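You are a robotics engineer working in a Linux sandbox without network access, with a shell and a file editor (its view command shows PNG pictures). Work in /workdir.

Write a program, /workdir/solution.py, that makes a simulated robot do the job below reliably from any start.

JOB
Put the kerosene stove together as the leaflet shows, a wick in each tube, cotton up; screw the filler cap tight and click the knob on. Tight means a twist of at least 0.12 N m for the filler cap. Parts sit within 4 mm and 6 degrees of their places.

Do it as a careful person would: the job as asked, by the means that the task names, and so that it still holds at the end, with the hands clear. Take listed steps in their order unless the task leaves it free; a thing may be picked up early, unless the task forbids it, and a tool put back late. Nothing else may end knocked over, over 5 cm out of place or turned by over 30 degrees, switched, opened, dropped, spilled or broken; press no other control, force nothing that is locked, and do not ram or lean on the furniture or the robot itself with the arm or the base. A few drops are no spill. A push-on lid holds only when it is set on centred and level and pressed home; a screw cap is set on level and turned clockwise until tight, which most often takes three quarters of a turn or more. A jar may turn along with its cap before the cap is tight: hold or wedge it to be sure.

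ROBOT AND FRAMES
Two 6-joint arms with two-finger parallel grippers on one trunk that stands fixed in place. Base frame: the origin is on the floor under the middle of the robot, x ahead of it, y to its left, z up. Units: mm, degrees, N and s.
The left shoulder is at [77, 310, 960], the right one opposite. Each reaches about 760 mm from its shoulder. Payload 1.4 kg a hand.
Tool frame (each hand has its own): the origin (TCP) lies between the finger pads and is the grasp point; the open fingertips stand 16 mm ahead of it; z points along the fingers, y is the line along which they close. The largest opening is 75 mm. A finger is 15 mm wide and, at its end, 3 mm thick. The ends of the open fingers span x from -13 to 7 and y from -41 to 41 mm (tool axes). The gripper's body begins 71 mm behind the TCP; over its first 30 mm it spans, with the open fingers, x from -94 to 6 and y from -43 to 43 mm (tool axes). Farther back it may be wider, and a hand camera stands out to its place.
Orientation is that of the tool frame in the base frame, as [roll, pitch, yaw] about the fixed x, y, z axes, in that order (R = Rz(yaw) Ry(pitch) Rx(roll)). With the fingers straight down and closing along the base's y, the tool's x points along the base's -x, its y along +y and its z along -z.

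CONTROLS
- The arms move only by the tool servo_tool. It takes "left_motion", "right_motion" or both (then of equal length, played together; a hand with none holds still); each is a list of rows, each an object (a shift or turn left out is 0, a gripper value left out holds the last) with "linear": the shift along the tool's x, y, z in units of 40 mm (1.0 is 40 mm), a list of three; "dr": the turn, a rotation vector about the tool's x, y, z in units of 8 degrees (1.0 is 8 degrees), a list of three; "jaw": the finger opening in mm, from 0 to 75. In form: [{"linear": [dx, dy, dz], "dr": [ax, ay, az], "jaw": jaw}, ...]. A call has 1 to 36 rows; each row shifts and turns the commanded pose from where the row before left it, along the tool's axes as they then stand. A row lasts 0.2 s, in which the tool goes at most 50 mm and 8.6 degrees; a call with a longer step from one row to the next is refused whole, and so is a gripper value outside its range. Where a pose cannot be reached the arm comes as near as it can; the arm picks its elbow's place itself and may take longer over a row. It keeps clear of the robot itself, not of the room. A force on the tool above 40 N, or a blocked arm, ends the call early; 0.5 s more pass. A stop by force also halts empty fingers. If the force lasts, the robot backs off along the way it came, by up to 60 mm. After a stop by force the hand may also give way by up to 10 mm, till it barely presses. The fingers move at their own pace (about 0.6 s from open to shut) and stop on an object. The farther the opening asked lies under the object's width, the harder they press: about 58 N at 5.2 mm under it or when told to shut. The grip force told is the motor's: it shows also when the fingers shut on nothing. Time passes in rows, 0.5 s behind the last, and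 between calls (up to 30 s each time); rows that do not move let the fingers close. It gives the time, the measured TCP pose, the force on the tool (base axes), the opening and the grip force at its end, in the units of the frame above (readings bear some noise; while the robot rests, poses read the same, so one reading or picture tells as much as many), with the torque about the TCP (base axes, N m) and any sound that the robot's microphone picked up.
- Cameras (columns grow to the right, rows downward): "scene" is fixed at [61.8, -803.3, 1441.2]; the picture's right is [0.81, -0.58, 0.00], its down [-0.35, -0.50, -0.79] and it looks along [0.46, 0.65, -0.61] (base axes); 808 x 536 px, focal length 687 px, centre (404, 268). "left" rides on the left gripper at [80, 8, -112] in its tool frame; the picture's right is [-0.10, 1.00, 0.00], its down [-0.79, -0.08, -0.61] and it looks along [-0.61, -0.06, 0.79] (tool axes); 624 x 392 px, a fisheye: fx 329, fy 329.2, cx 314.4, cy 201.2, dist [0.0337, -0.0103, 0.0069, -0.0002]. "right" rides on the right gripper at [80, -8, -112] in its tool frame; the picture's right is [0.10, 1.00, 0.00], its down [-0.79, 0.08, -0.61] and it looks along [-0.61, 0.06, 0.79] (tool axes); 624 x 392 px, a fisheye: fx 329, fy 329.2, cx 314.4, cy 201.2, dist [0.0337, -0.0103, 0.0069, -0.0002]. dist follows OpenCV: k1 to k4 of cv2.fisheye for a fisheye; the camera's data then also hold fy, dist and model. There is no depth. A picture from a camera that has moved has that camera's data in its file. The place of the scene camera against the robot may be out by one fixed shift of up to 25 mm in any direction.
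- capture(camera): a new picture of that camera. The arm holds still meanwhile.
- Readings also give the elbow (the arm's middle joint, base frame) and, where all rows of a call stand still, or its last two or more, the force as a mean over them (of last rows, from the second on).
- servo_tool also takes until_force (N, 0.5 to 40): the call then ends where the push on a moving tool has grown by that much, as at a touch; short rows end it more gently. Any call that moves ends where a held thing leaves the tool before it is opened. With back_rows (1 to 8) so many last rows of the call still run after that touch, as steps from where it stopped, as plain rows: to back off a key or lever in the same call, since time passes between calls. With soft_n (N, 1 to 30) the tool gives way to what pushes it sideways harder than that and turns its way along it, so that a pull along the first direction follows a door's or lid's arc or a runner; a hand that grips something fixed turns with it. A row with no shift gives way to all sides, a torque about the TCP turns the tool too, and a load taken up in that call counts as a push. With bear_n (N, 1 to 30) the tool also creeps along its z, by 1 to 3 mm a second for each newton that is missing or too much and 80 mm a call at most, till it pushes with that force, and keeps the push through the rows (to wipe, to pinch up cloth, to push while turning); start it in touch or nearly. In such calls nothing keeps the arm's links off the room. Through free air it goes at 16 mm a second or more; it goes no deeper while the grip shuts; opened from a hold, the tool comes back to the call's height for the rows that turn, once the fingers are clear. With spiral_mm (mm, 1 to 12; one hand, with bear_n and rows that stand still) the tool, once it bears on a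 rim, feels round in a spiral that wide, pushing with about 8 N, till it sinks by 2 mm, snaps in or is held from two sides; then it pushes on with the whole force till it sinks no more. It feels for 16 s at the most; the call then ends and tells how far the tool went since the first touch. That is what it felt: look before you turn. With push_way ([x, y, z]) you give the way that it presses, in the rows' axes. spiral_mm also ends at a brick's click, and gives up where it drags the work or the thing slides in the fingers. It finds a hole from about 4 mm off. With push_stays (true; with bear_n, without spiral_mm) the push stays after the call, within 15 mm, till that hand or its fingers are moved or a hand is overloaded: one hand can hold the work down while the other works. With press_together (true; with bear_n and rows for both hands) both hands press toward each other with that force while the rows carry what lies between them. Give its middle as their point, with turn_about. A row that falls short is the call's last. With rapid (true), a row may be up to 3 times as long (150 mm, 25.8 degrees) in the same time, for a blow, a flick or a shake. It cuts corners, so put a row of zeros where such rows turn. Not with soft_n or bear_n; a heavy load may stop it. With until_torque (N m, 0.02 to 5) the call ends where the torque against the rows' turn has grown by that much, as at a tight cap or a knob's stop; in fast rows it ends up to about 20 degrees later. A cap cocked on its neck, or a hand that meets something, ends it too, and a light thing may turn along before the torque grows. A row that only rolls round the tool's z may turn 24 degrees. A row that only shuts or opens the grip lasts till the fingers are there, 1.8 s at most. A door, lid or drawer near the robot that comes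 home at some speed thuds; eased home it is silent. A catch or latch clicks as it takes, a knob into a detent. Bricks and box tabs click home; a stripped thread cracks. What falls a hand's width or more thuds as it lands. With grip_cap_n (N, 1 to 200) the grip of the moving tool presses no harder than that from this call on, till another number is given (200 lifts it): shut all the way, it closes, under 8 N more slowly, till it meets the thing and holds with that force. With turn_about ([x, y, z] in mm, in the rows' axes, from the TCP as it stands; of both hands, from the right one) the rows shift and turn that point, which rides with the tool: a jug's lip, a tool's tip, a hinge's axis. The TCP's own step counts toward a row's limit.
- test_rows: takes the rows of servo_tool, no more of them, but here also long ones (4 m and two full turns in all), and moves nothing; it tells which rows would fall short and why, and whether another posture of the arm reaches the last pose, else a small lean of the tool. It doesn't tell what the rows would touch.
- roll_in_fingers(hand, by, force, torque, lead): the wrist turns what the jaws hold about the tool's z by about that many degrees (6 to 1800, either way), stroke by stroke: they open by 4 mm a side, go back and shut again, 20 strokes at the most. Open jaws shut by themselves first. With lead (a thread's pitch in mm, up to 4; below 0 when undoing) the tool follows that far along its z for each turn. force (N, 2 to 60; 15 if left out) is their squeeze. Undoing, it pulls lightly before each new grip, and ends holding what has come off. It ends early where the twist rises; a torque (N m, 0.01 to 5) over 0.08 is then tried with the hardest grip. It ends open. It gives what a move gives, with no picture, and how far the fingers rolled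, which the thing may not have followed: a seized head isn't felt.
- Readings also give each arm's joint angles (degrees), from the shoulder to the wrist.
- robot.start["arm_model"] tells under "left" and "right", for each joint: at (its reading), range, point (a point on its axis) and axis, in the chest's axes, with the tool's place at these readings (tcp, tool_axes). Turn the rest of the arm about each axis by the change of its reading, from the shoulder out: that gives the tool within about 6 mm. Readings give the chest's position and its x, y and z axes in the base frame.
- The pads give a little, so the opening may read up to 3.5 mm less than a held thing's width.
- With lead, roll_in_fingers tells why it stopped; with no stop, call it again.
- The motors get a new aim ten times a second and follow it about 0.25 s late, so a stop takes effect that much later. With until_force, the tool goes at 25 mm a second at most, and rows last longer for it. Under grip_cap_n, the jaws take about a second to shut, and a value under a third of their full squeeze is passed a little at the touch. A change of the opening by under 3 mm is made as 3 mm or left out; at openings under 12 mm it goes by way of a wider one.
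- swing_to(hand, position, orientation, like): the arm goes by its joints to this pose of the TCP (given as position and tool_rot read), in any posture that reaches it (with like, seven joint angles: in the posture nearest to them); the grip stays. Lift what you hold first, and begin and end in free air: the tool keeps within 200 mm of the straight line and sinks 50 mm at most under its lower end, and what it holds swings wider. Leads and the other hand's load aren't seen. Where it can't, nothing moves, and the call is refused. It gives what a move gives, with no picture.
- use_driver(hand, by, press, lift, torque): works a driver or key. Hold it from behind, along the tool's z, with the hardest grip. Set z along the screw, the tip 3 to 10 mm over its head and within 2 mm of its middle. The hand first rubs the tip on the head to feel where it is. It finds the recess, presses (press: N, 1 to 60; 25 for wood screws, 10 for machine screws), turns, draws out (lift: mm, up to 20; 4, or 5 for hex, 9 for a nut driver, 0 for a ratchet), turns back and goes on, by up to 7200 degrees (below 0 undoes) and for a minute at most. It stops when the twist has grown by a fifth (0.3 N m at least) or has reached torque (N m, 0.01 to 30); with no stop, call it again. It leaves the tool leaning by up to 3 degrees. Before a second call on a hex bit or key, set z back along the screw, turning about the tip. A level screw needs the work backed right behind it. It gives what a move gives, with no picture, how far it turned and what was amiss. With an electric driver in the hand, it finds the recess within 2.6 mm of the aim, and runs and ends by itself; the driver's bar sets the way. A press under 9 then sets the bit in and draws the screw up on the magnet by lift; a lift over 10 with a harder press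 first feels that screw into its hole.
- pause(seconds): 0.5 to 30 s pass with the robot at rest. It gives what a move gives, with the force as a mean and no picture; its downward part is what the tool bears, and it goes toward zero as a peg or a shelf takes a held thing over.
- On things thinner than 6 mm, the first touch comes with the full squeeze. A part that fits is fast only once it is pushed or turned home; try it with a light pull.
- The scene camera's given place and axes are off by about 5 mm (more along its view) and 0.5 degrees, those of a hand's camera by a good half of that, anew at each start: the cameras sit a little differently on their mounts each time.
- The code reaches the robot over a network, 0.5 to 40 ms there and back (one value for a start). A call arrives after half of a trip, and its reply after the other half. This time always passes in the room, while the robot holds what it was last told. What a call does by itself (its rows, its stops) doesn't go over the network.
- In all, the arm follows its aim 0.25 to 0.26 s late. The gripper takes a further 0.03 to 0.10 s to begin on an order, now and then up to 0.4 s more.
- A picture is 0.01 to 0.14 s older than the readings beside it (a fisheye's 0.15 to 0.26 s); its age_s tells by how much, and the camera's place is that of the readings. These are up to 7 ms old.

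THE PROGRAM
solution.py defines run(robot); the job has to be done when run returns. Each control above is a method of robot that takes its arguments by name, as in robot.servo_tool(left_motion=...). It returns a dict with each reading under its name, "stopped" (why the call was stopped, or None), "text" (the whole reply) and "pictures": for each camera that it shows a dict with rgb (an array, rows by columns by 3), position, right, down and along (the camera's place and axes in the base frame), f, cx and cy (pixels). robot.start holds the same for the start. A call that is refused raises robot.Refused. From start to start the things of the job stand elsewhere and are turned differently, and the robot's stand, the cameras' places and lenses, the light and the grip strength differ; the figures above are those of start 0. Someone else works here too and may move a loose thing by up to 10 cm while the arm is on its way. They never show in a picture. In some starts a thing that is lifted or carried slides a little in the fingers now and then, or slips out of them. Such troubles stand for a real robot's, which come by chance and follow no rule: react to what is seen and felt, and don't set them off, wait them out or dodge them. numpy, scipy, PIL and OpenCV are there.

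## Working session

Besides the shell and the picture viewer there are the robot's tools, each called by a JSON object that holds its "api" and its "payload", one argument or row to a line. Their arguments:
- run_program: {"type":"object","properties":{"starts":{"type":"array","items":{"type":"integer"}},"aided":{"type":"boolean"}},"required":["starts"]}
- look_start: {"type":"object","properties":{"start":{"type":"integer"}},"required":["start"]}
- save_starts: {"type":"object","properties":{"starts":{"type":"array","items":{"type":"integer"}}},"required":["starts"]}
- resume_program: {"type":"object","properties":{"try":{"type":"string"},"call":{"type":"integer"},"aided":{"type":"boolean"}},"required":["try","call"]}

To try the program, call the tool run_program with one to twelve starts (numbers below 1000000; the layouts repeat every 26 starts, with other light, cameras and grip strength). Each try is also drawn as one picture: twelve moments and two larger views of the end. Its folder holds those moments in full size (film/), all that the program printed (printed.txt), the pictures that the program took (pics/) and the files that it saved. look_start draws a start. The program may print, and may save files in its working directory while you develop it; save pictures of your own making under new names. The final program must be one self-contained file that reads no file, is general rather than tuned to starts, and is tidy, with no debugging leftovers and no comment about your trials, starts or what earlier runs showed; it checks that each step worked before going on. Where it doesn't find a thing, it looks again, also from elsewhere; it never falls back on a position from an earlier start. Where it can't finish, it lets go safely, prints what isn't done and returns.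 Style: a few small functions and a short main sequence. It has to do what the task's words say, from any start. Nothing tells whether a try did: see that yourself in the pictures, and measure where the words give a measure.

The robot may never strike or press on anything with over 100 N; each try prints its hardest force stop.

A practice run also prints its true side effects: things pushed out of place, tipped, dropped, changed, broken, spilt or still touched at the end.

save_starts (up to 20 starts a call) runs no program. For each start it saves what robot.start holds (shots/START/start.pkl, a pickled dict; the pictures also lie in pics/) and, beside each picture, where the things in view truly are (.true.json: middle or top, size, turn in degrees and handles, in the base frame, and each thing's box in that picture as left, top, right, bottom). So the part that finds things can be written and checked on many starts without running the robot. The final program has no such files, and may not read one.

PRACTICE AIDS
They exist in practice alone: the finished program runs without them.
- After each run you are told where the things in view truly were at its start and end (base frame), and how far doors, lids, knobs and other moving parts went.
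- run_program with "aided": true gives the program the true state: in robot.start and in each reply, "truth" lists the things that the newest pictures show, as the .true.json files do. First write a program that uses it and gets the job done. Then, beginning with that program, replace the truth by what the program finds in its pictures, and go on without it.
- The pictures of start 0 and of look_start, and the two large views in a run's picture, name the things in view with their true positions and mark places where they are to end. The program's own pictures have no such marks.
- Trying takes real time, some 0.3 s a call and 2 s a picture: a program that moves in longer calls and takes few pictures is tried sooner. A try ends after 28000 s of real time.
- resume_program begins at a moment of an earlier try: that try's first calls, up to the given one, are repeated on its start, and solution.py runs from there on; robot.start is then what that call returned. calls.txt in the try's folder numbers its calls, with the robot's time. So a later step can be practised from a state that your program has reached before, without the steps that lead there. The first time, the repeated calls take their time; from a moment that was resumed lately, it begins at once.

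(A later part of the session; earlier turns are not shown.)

```bash
cd /workdir && ls && cat mk.sh && wc -l src/*.py && cat src/a_math.py src/b_shapes.py
```

```text
arm0.py
ba.py
baf.py
base.py
core.py
dev.py
err8.pkl
exp1.py
exp2.py
exp3.py
geo.json
geo0.py
hyp0.pkl
hyp1.pkl
lg.sh
mk.sh
off.py
pics
replay.py
runs
see0.py
shapefit.py
shots
solution.py
src
src_old1
start0
t1.py
t10.py
t11.py
t12.py
t13.py
t14.py
t15.py
t16.py
t17.py
t18.py
t19.py
t2.py
t20.py
t3.py
t4.py
t5.py
t6.py
t7.py
t8.py
t9.py
tools.py
v
x1.py
x2.py
x3.py
x4.py
x5.py
xcommon.py
#!/bin/sh
cd /workdir; cat src/[a-f]_*.py > core.py; cat core.py "$@" > solution.py; python3 -c "import ast;ast.parse(open('solution.py').read())"
   79 src/a_math.py
  176 src/b_shapes.py
  129 src/c_see.py
  103 src/d_world.py
  225 src/e_arm.py
   80 src/f_find.py
   41 src/f_plan.py
  833 total
"""Assembles the kerosene stove: knob, filler cap, wicks, sleeves, spreader, shield, pan support.

Lengths are in mm and angles in degrees. The world frame lies on the work board under the stove.
"""
from itertools import product

import cv2
import numpy as np
from numpy.linalg import inv, norm
from scipy.sparse.csgraph import dijkstra
from scipy.spatial import ConvexHull
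from scipy.spatial.transform import Rotation

X, Y, Z = np.eye(3)
RAD = np.pi / 180


class Trouble(Exception):
    """A step did not go as it should."""


# ---------------------------------------------------------------- geometry

def frame(shift=(0, 0, 0), turn=(0, 0, 0)):
    """Rigid transforms from shifts and rotation vectors, which broadcast."""
    shift, turn = np.broadcast_arrays(np.asarray(shift, float), np.asarray(turn, float))
    m = np.tile(np.eye(4), shift.shape[:-1] + (1, 1))
    m[..., :3, :3] = Rotation.from_rotvec(turn.reshape(-1, 3) * RAD).as_matrix().reshape(m[..., :3, :3].shape)
    m[..., :3, 3] = shift
    return m


def spin(axis, angle):
    return frame(turn=np.multiply.outer(angle, axis))


def twist(v):
    return frame(v[..., :3], v[..., 3:])


def untwist(m):
    return np.r_[m[:3, 3], Rotation.from_matrix(m[:3, :3]).as_rotvec(degrees=True)]


def adjoint(m):
    """Carries a twist from frame m to the frame that m is given in."""
    r = m[:3, :3]
    return np.block([[r, np.cross(m[:3, 3], r.T).T * RAD], [0 * r, r]])


def apply(m, points):
    return points @ np.swapaxes(m[..., :3, :3], -1, -2) + m[..., None, :3, 3]


def unit(v):
    return v / (norm(v, axis=-1, keepdims=True) + 1e-12)


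def polar(radius, angle):
    return radius * np.cos(angle * RAD), radius * np.sin(angle * RAD)


def grid(*axes):
    return np.stack(np.meshgrid(*axes, indexing='ij'), -1).reshape(-1, len(axes)).astype(float)


def pointing(place, yaw, pitch):
    """Tool pose: fingers down, leant away from the camera's side by pitch, then turned by yaw."""
    return frame(place) @ spin(Z, yaw) @ spin(Y, 180 - np.asarray(pitch, float))


def raised(pose, height):
    return frame(np.multiply.outer(height, Z)) @ pose


def tilt_of(pose):
    return np.arccos(np.clip(pose[..., 2, 2], -1, 1)) / RAD


# ---------------------------------------------------------------- shapes

# Mean and spread of (green - red, yellow - blue, brightness), in log units.
PAINTS = {
    'air': ((-.06, .17, 5.0), (.15, .2, .5)),
    'board': ((-.03, .15, 5.35), (.04, .07, .22)),
    'side': ((-.13, .31, 4.8), (.05, .08, .25)),
    'wood': ((-.26, .45, 4.9), (.1, .13, .28)),
    'cup': ((-.21, .5, 4.6), (.06, .13, .34)),
    'hand': ((-.05, .13, 4.1), (.05, .08, .5)),
    'green': ((.32, .19, 4.4), (.14, .09, .3)),
    'leaf': ((.33, .17, 4.7), (.15, .09, .3)),
    'moss': ((.5, .14, 4.15), (.12, .09, .25)),
    'brass': ((-.26, 1.2, 4.5), (.12, .32, .45)),
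    'gilt': ((-.2, 1.1, 4.75), (.13, .4, .45)),
    'bore': ((-.4, 1.55, 3.7), (.1, .45, .4)),
    'red': ((-.95, .62, 4.7), (.28, .2, .32)),
    'hole': ((-1.35, .85, 3.7), (.45, .3, .5)),
    'black': ((-.06, .17, 4.1), (.05, .09, .35)),
    'steel': ((-.06, .21, 4.75), (.06, .09, .33)),
    'dotted': ((-.08, .24, 4.7), (.06, .1, .33)),
    'inside': ((-.06, .2, 4.35), (.05, .07, .3)),
    'rim': ((-.02, .1, 5.15), (.05, .09, .4)),
    'disc': ((0, .06, 5.2), (.04, .06, .3)),
    'tin': ((-.14, .37, 4.65), (.05, .09, .22)),
    'cotton': ((-.06, .2, 5.15), (.05, .1, .25)),
}
PAINT = {name: k for k, name in enumerate(PAINTS)}
HUE, HUE_SPREAD = np.array(list(PAINTS.values())).transpose(1, 0, 2)
BACKGROUND = [PAINT[name] for name in ('air', 'board', 'side', 'wood')]


def beads(lengths, gap):
    """Evenly spaced fractions along pieces of these lengths, and the piece that each lies on."""
    n = np.round(lengths / gap).astype(int)
    piece = np.repeat(np.arange(len(n)), n)
    return piece, (np.arange(n.sum()) - (np.cumsum(n) - n)[piece] + .5) / n[piece]


class Shape:
    """A body of lathes (x, y, [(radius, z, paint), ...]) and convex blocks (corners, paint)."""

    def __init__(self, lathes=(), blocks=()):
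        self.bands = np.reshape([(x, y, a[0], a[1], b[0], b[1] + 1e-3 * (a[1] == b[1]), PAINT[a[2]])
                                 for x, y, line in lathes for a, b in zip(line, line[1:])], (-1, 7))
        self.rings = np.reshape([(x, y, *v[:2]) for x, y, line in lathes for v in line], (-1, 4))
        self.tubes = [(x, y, *np.sort([v[:2] for v in line], 0)[[0, -1]].T) for x, y, line in lathes]
        self.blocks, edges = [], []
        for corners, paint in blocks:
            hull = ConvexHull(corners)
            faces = hull.equations
            self.blocks.append((np.unique(faces.round(5), axis=0), PAINT[paint]))
            edges += [hull.points[np.delete(hull.simplices[i], k)] for (i, k), j in np.ndenumerate(hull.neighbors)
                      if j > i and faces[i, :3] @ faces[j, :3] < .99]
        self.edges = np.reshape(edges, (-1, 2, 3))
        points = self.outline(1e4 * X, 4)[0]
        self.middle = (points.min(0) + points.max(0)) / 2
        self.radius = norm(points - self.middle, axis=1).max() + 2

    def outline(self, eye, gap):
        """Points and tangents on the edges, and on the silhouettes as seen from the eye."""
        x, y, r0, z0, r1, z1, _ = self.bands.T
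        cos = (r0 + (eye[2] - z0) * (r1 - r0) / (z1 - z0)) / np.hypot(eye[0] - x, eye[1] - y)
        lines = [self.edges]
        for side in (1, -1):
            a = np.arctan2(eye[1] - y, eye[0] - x) + side * np.arccos(np.clip(cos, -1, 1))
            ends = [np.c_[x + r * np.cos(a), y + r * np.sin(a), z] for r, z in ((r0, z0), (r1, z1))]
            lines.append(np.stack(ends, 1)[abs(cos) < 1])
        lines = np.concatenate(lines)
        span = lines[:, 1] - lines[:, 0]
        i, t = beads(norm(span, axis=1), gap)
        j, a = beads(2 * np.pi * self.rings[:, 2], gap)
        (x, y, r, z), (c, s) = self.rings[j].T, polar(1, 360 * a)
        return (np.r_[lines[i, 0] + t[:, None] * span[i], np.c_[x + r * c, y + r * s, z]],
                np.r_[unit(span[i]), np.c_[-s, c, 0 * a]])

    def cast(self, eye, rays):
        """Distance along each ray from the eye to the body, and the paint that it meets."""
        x, y, r0, z0, r1, z1, paints = self.bands.T[..., None]
        dx, dy, dz = rays.T
        slope = (r1 - r0) / (z1 - z0)
        x, y, r = eye[0] - x, eye[1] - y, r0 + slope * (eye[2] - z0)
        a, b = dx * dx + dy * dy - (slope * dz) ** 2, x * dx + y * dy - r * slope * dz
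        disc = b * b - a * (x * x + y * y - r * r)
        hits, paints = [], [*paints[:, 0]] * 2
        for side in (1, -1):
            t = (side * np.sqrt(abs(disc)) - b) / a
            z = eye[2] + t * dz
            hits += [*np.where((disc > 0) & (t > 0) & ((z - z0) * (z - z1) <= 0), t, np.inf)]
        for faces, paint in self.blocks:
            along = faces[:, :3] @ rays.T + 1e-12
            t = -(faces[:, :3] @ eye + faces[:, 3])[:, None] / along
            enter, leave = np.where(along < 0, t, -np.inf).max(0), np.where(along > 0, t, np.inf).min(0)
            hits.append(np.where((enter < leave) & (enter > 0), enter, np.inf))
            paints.append(paint)
        return np.min(hits, 0), np.array(paints, int)[np.argmin(hits, 0)]

    def distance(self, points):
        """How far points lie outside the body, on the safe side."""
        gaps = [(faces[:, :3] @ points.T + faces[:, 3:]).max(0) for faces, _ in self.blocks]
        for x, y, (r0, r1), (z0, z1) in self.tubes:
            r, z = np.hypot(points[:, 0] - x, points[:, 1] - y), points[:, 2]
            dr, dz = np.maximum(r - r1, r0 - r if r0 else -r1), np.maximum(z0 - z, z - z1)
            gaps.append(np.where((dr > 0) & (dz > 0), np.hypot(dr, dz), np.maximum(dr, dz)))
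        return np.min(gaps, 0)

    def skin(self, gap):
        """Points all over the surface."""
        eyes = 1e4 * np.c_[(*polar(1, np.arange(0, 180, 15)), np.zeros(12))]
        points = [self.outline(eye, gap)[0] for eye in eyes]
        for faces, _ in self.blocks:
            own = points[0][(points[0] @ faces[:, :3].T + faces[:, 3]).max(1) < .1]
            cloud = grid(*[np.arange(a, b + 1, gap) for a, b in zip(own.min(0), own.max(0))])
            points.append(cloud[abs((cloud @ faces[:, :3].T + faces[:, 3]).max(1) + gap / 2) <= gap / 2 + .1])
        points = np.concatenate(points)
        return points[np.unique((points / gap * 1.5).round(), axis=0, return_index=True)[1]]


def pipe(x, y, outer, inner, z0, z1, paint, lip=None, bore=None):
    return x, y, [(outer, z0, paint), (outer, z1, lip or paint), (inner, z1, bore or paint),
                  (inner, z0, lip or paint), (outer, z0, paint)]


def finger(side):
    cuts = [grid((back, 6.4), (side * inner, side * outer), (z,)) for z, back, inner, outer in
            ((15.9, -6, 0, 2.8), (-10.6, -27.7, .5, 7.5), (-49.6, -65, 3.8, 23.7), (-66, -90, 3.8, 23.7))]
    return Shape(blocks=[(np.r_[a, b], 'hand') for a, b in zip(cuts, cuts[1:])])


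TABLE_TOP, PAN_FLOOR, TUBE_TOP, POST_SHOULDER = -12, 75.5, 103.2, 195.2
TUBES = [polar(40, 22.5 + 45 * k) for k in range(8)]
POSTS = [polar(90, 120 * k) for k in range(3)]
CUPS = [(-160, 69 + 38 * k) for k in range(8)]
NECK, PIN = polar(94.1, 162), polar(122.3, 207)

STOVE = Shape(
    [(0, 0, [(110, 0, 'green'), (115, 5, 'green'), (115, 45.7, 'green'), (105.8, 56.4, 'green'), (0, 62, '')]),
     (0, 0, [(0, 69.6, 'steel'), (74.8, 69.6, 'steel'), (74.8, PAN_FLOOR, 'steel'), (0, PAN_FLOOR, '')]),
     pipe(0, 0, 74.8, 72.3, PAN_FLOOR, 83, 'steel', 'rim'),
     (*NECK, [(11.5, 56, 'steel'), (11.5, 84.2, 'steel'), (9.85, 84.2, 'brass'), (9.85, 94.4, 'brass'),
              (7.6, 94.4, 'inside'), (0, 94.4, '')]),
     (*PIN, [(3.3, 66, 'steel'), (3.3, 79, 'steel'), (0, 79, '')])]
    + [pipe(*at, 7.9, 5.85, PAN_FLOOR, TUBE_TOP, 'brass', bore='bore') for at in TUBES]
    + [(*at, [(6.1, 56, 'green'), (6.1, POST_SHOULDER, 'green'), (3.5, POST_SHOULDER, 'steel'),
              (3.5, 203, 'steel'), (1.5, 207, 'steel'), (0, 207, '')]) for at in POSTS],
    [(apply(spin(Z, 207), grid((50, 130.6), (-5, 5), (63, 66))), 'steel')])
BOARD = Shape([pipe(*at, 9.7, 6.5, 0, 14, 'cup') for at in CUPS],
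              [(grid((-215, 125), (-420, 420), (-.02, 0)), 'board'),
               (grid((-215, 125), (-420, 420), (TABLE_TOP, -.02)), 'side')])
TABLE = Shape(blocks=[(grid((-245, 400), (-900, 900), (-60, TABLE_TOP)), 'wood')])
LEAFLET = Shape(blocks=[(grid((160, 400), (-100, 520), (TABLE_TOP, 260)), 'air')])
STAND = Shape([(60, y, [(65, 856, 'hand'), (65, 1100, 'hand'), (0, 1100, '')]) for y in (300, -300)],
              [(grid((-95, 162), (-425, 425), (700, 856)), 'hand')])
FINGERS = {side: finger(side) for side in (1, -1)}
HAND = Shape([(-44, 0, [(0, -205, 'hand'), (32, -205, 'hand'), (32, -100, '')])],
             [(grid((-94, 10), (-46, 46), (-102, -65)), 'hand'), (grid((-98, -70), (-18, 18), (-138, -102)), 'hand'),
              (grid((-15, 80), (-12, 12), (-133, -114)), 'hand')])
CAMERA = Shape(blocks=[(grid((-15, 15), (-15, 15), (-28, 2)), 'hand')])
FOREARM = Shape([(0, 0, [(0, -30, 'hand'), (42, -30, 'hand'), (42, 290, 'hand'), (0, 290, '')])])

WICK = Shape([(0, 0, [(0, 0, 'tin'), (3.5, 0, 'tin'), (5, 2, 'tin'), (5, 28, 'cotton'), (4.6, 29, 'cotton'),
                      (4.6, 51.5, 'cotton'), (0, 52, '')])])
KNOB = Shape([(0, 0, [(0, 14, 'hole'), (4.3, 14, 'hole'), (4.3, 0, 'red'), (10.7, 0, 'red'), (10.8, 16, 'red'),
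                      (11.3, 22, 'red'), (8.5, 28, 'red'), (0, 28, '')])])
CAP = Shape([(0, 0, [(0, 14, 'bore'), (11, 14, 'bore'), (11, 0, 'brass'), (15.1, 0, 'brass'), (15.1, 15, 'brass'),
                     (13.6, 18, 'gilt'), (0, 18, '')])])
INNER = Shape([pipe(0, 0, 29.7, 27.8, 0, 88, 'dotted', 'rim', 'inside')])
OUTER = Shape([pipe(0, 0, 52, 50.2, 0, 96, 'dotted', 'rim', 'inside')])
SHIELD = Shape([pipe(0, 0, 69.1, 67.1, 0, 112, 'green', 'leaf', 'moss')])
SPREADER = Shape([(0, 0, [(0, 0, 'inside'), (26.5, 0, 'inside'), (26.5, 8, 'inside'), (33, 8, 'disc'),
                          (33, 10, 'disc'), (7, 13.5, '')]),
                  (0, 0, [(7, 13.5, 'steel'), (7, 25.5, 'steel'), (5.5, 28, 'disc'), (0, 28, '')])])
SUPPORT = Shape([pipe(0, 0, 103, 98.5, 0, 11, 'black')] + [pipe(*at, 8.4, 4.5, 0, 11.5, 'black') for at in POSTS],
                [(apply(spin(Z, a), grid((38.6, 102), (-1.7, 1.7), (4, 25))), 'black') for a in range(30, 360, 60)])
```

```bash
cd /workdir && cat src/c_see.py src/d_world.py
```

```text
# ---------------------------------------------------------------- pictures

class Picture:
    """A picture from a hand's fisheye camera."""

    def __init__(self, data, camera):
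        self.camera = camera
        self.rgb = data['rgb'].astype(np.float32)
        red, green, blue = np.log(self.rgb + 8).transpose(2, 0, 1)
        self.hue = np.dstack([green - red, (red + green) / 2 - blue, (red + green + blue) / 3])
        strokes = np.uint8([np.eye(11), np.eye(11)[::-1], np.eye(11)[[5] * 11], np.eye(11)[[5] * 11].T])
        around = np.min([cv2.morphologyEx(green, cv2.MORPH_CLOSE, stroke) for stroke in strokes], 0)
        self.looks = np.dstack([self.hue, cv2.GaussianBlur(np.float32(around - green > .25), (0, 0), 5)])
        self.focal, self.centre = np.array([data['f'], data['fy']]), np.array([data['cx'], data['cy']])
        self.lens = np.r_[data['dist'][::-1], 1]

    def project(self, points):
        r = norm(points[..., :2], axis=-1, keepdims=True) + 1e-9
        angle = np.arctan2(r, points[..., 2:])
        return self.centre + self.focal * points[..., :2] / r * angle * np.polyval(self.lens, angle ** 2)

    def rays(self, pixels):
        xy = (pixels - self.centre) / self.focal
        angle = bent = norm(xy, axis=-1, keepdims=True) + 1e-9
        for _ in range(5):
            angle = bent / np.polyval(self.lens, angle ** 2)
        return np.concatenate([xy / bent * np.sin(angle), np.cos(angle)], -1)

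    def holds(self, pixels):
        half = np.array(self.rgb.shape[1::-1]) / 2
        return (abs(pixels - half) < half - 4).all(-1)


def sample(image, pixels):
    flat = np.float32(pixels).reshape(-1, 2)
    rows = np.resize(flat, (len(flat) // 1024 + 1, 1024, 2))
    values = cv2.remap(image, rows, None, cv2.INTER_LINEAR, borderMode=cv2.BORDER_REPLICATE)
    return values.reshape(-1, image.shape[2])[:len(flat)].reshape(*pixels.shape[:-1], image.shape[2])


def likeness(looks, paint):
    """The log-likelihood that a paint shows this hue and this density of dark dots."""
    misses = 4 * np.log1p(((looks[..., :3] - HUE[paint]) / HUE_SPREAD[paint]) ** 2 / 7) + np.log(HUE_SPREAD[paint])
    return (paint == PAINT['dotted']) * np.minimum(200 * looks[..., 3] - 4, 5) - misses.sum(-1)


def cast(view, rays):
    """Depth and paint along rays, for a view {thing: its pose in the camera's frame}."""
    depth, paint = np.full(len(rays), np.inf), np.zeros(len(rays), int)
    for thing, pose in view.items():
        middle = apply(pose, thing.shape.middle)[0]
        k = np.flatnonzero(middle @ middle - np.maximum(rays @ middle, 0) ** 2 < thing.shape.radius ** 2)
        if len(k):
            d, p = thing.shape.cast(inv(pose)[:3, 3], rays[k] @ pose[:3, :3])
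            paint[k], depth[k] = np.where(d < depth[k], p, paint[k]), np.minimum(d, depth[k])
    return depth, paint


class Contour:
    """The visible paint borders of some things, and how they shift when these things move."""

    def __init__(self, picture, view, things, spacing):
        pieces = []
        for k, thing in enumerate(things):
            pose, eye = view[thing], inv(view[thing])[:3, 3]
            own, tangent = thing.shape.outline(eye, .7 * spacing * max(norm(eye), 120) / picture.focal[0])
            moves = np.concatenate([np.broadcast_to(np.eye(3), (len(own), 3, 3)),
                                    np.cross(np.eye(3), own[:, None]) * RAD], 1)
            pieces.append((np.full(len(own), k), apply(pose, own), tangent @ pose[:3, :3].T, moves @ pose[:3, :3].T))
        owner, points, tangent, moves = map(np.concatenate, zip(*pieces))
        pixels, depth = picture.project(points), norm(points, axis=1)
        along = picture.project(points + .1 * tangent) - pixels
        normal = unit(along)[:, ::-1] * (1, -1)
        run = np.cumsum(np.minimum(norm(np.diff(pixels, axis=0, prepend=0), axis=1) / spacing, 1)) // 1
        k = np.flatnonzero((points[:, 2] > 10) & picture.holds(pixels) & (np.diff(run, prepend=0) > 0))
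        k = k[cast(view, unit(points[k]))[0] > depth[k] - 1]
        beside = np.concatenate([pixels[k] + step * normal[k] for step in (.4, 1.8, -.4, -1.8)])
        a, far_a, b, far_b = cast(view, picture.rays(beside))[1].reshape(4, -1)
        k, a, b = k[a != b], far_a[a != b], far_b[a != b]
        self.picture, self.owner, self.pixels, self.normal = picture, owner[k], pixels[k], normal[k]
        self.shift = (picture.project(points[k, None] + .01 * moves[k]) - pixels[k, None]) / .01
        weight = (HUE[a] - HUE[b]) / (HUE_SPREAD[a] ** 2 + HUE_SPREAD[b] ** 2)
        contrast = (weight * (HUE[a] - HUE[b])).sum(1)
        self.weight, self.clear = weight / (contrast[:, None] + 1e-9), contrast > 1.5

    def search(self, shift, x, rng):
        """Cross-entropy search for the unknowns x, of unit prior, that lay the contour on the picture."""
        k = rng.permutation(np.flatnonzero(self.clear))[:400]
        if len(k) < 8:
            return x
        gain, ways = np.linalg.svd(shift[k].transpose(0, 2, 1).reshape(-1, len(x)), full_matrices=False)[1:]
        ways = ways[:max(1, min(6, (gain > np.sqrt(len(k))).sum()))]
        shift, mean, cov = ways @ shift[k], np.zeros(len(ways)), 1.5 * np.eye(len(ways))
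        for blur in (3, 2.6, 2.2, 1.8, 1.4):
            hue = cv2.GaussianBlur(self.picture.hue, (0, 0), blur)
            tries = np.r_[[mean], rng.multivariate_normal(mean, cov, 400)]
            pixels, step = self.pixels[k] + np.einsum('nj,kji->nki', tries, shift), 1.3 * blur * self.normal[k]
            match = ((sample(hue, pixels + step) - sample(hue, pixels - step)) * self.weight[k]).sum(2)
            best = tries[np.argsort(.002 * (tries ** 2).sum(1) - np.clip(match, -.3, .7).mean(1))[:25]]
            mean, cov = best[:8].mean(0), np.cov(best.T) + .15 * cov
        return x + mean @ ways

    def edges(self, reach):
        """Offsets along each normal, and how much an edge at each looks like the expected one."""
        steps = np.arange(-reach - 3, reach + 3.1, .5)
        pixels = self.pixels[:, None] + steps[:, None] * self.normal[:, None]
        along = self.normal[:, None, ::-1] * (1, -1)
        rgb, hue = (sum(sample(image, pixels + k * along) for k in (-1, 0, 1)) / 3
                    for image in (self.picture.rgb, self.picture.hue))
        slope = norm(rgb[:, 8:-2] + rgb[:, 7:-3] + rgb[:, 6:-4] - rgb[:, 4:-6] - rgb[:, 3:-7] - rgb[:, 2:-8], axis=2)
        low, mid, high = slope[:, :-2], slope[:, 1:-1], slope[:, 2:]
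        match = ((hue[:, 11:-1] - hue[:, 1:-11]) * self.weight[:, None]).sum(2)
        match = np.where(self.clear[:, None], np.clip(2 * match - .2, 0, 1), .6)
        offsets = steps[6:-6] + np.clip(.25 * (high - low) / np.maximum(2 * mid - low - high, 1e-6), -1, 1)
        return offsets, ((mid >= low) & (mid > high)) * match * mid ** 2 / (mid ** 2 + 45 ** 2)

    def refine(self, shift, x, reach):
        """Draws the contour onto nearby edges; gives the unknowns x and their covariance."""
        offsets, strength = self.edges(reach)
        gain, step = (shift * self.normal[:, None]).sum(2), 0 * x
        for width in np.linspace(reach / 2, reach / 6 + .35, 5):
            pull = strength * np.exp(-.5 * ((offsets - (gain @ step)[:, None]) / width) ** 2)
            self.aim, self.found = (pull * offsets).sum(1) / (pull.sum(1) + 1e-9), pull.sum(1) / (pull.sum(1) + .15)
            weight = self.found / (2.25 + width ** 2)
            cov = inv(gain.T @ (gain * weight[:, None]) + np.eye(len(x)))
            step = cov @ (gain.T @ (weight * self.aim) - x)
        return x + step, cov


# ---------------------------------------------------------------- what is known of the room

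class Thing:
    """A rigid body, posed in the frame of whatever carries it. While it is not found, its pose is None."""

    def __init__(self, world, shape, pose=None, carrier=None, spreads=np.zeros(6)):
        self.world, self.shape, self.pose, self.carrier = world, shape, pose, carrier
        self.slot = world.reserve(spreads)
        world.things.append(self)

    def place(self, change=None):
        """Its pose in the world, were the world's state changed so."""
        pose = self.pose if change is None else self.pose @ twist(change[self.slot])
        return self.carrier.place(change) @ pose if self.carrier else pose

    def gain(self):
        """How it moves in the world as the state changes."""
        rows = self.carrier.gain() if self.carrier else np.zeros((6, len(self.world.state)))
        rows[:, self.slot] += adjoint(self.place())
        return rows

    def middle(self):
        return apply(self.place(), self.shape.middle)[0]

    def put(self, pose, spreads=0, carrier=None):
        """Forgets what was known of the thing and sets it down anew."""
        self.pose, self.carrier = pose, carrier
        self.world.cov[self.slot], self.world.cov[:, self.slot] = 0, 0
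        if pose is not None:
            self.loosen(spreads)

    def loosen(self, spreads):
        """Allows for a shift and turn in the carrier's axes, about the pads that hold it or its middle."""
        pivot = PAD * Z if isinstance(self.carrier, Arm) else apply(self.pose, self.shape.middle)[0]
        root = adjoint(inv(self.pose) @ frame(pivot)) * spreads
        self.world.cov[self.slot, self.slot] += root @ root.T


class World:
    """A Kalman filter over the poses of all things, the robot's stand and the errors of its arms."""

    def __init__(self):
        self.state, self.cov = np.zeros(0), np.zeros((0, 0))
        self.things, self.rng = [], np.random.default_rng(0)
        self.stand, self.stove = Thing(self, STAND), Thing(self, STOVE)
        self.board, self.table, self.leaflet = (Thing(self, shape, frame()) for shape in (BOARD, TABLE, LEAFLET))

    def reserve(self, spreads):
        n, k = len(self.state), len(spreads)
        self.state, self.cov = np.pad(self.state, (0, k)), np.pad(self.cov, (0, k))
        self.cov[n:, n:] = np.diag(np.square(spreads))
        return slice(n, n + k)

    def found(self, skip=()):
        return [thing for thing in self.things if thing.pose is not None and thing not in skip]

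    def view(self, camera, change=None):
        """Poses in the camera's frame, were the state changed so."""
        to_camera = inv(camera.place(change))
        return {thing: to_camera @ thing.place(change) for thing in self.found((camera, self.leaflet))}

    def match(self, picture, things, search=True):
        """Fits the things' outlines to the picture. Gives the fitted contour; nothing is learnt yet."""
        eye = picture.camera.gain()
        rows = np.concatenate([adjoint(inv(thing.place())) @ (thing.gain() - eye) for thing in things])
        sizes, ways = np.linalg.eigh(rows @ self.cov @ rows.T)
        gain = self.cov @ rows.T @ (ways[:, sizes > 1e-6] / np.sqrt(sizes[sizes > 1e-6]))
        moves, x = (rows @ gain).reshape(len(things), 6, -1), np.zeros(gain.shape[1])
        for reach in (None, 7, 4, 2)[not search:]:
            contour = Contour(picture, self.view(picture.camera, gain @ x), things, 3 if reach else 4)
            shift = moves[contour.owner].transpose(0, 2, 1) @ contour.shift
            if reach:
                x, cov = contour.refine(shift, x, reach)
            else:
                x = contour.search(shift, x, self.rng)
        contour.change, contour.learnt = gain @ x, gain @ (np.eye(len(x)) - cov) @ gain.T
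        contour.quality = contour.found.sum() / (np.where(contour.clear, 1, .7).sum() + 3)
        contour.surprise = norm(x)
        return contour

    def learn(self, contour):
        self.state, self.cov = self.state + contour.change, self.cov - contour.learnt
        for thing in self.found():
            thing.pose = thing.pose @ twist(self.state[thing.slot])
            self.state[thing.slot] = 0

    def see(self, picture, things, search=True, least=.45):
        """Learns from the picture if the things show in it about where they should."""
        contour = self.match(picture, things, search)
        if contour.quality > least:
            self.learn(contour)
        return contour.quality > least

    def clearance(self, points, radii, skip=()):
        """The least gap between anything and each set of balls, up to FAR."""
        gaps = np.full(points.shape[:2], FAR)
        for thing in self.found(skip):
            near = ((points - thing.middle()) ** 2).sum(2) < (thing.shape.radius + FAR + radii) ** 2
            gap = thing.shape.distance(apply(inv(thing.place()), points[near])) - (radii * near)[near]
            gaps[near] = np.minimum(gaps[near], gap)
        return gaps.min(1)
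```

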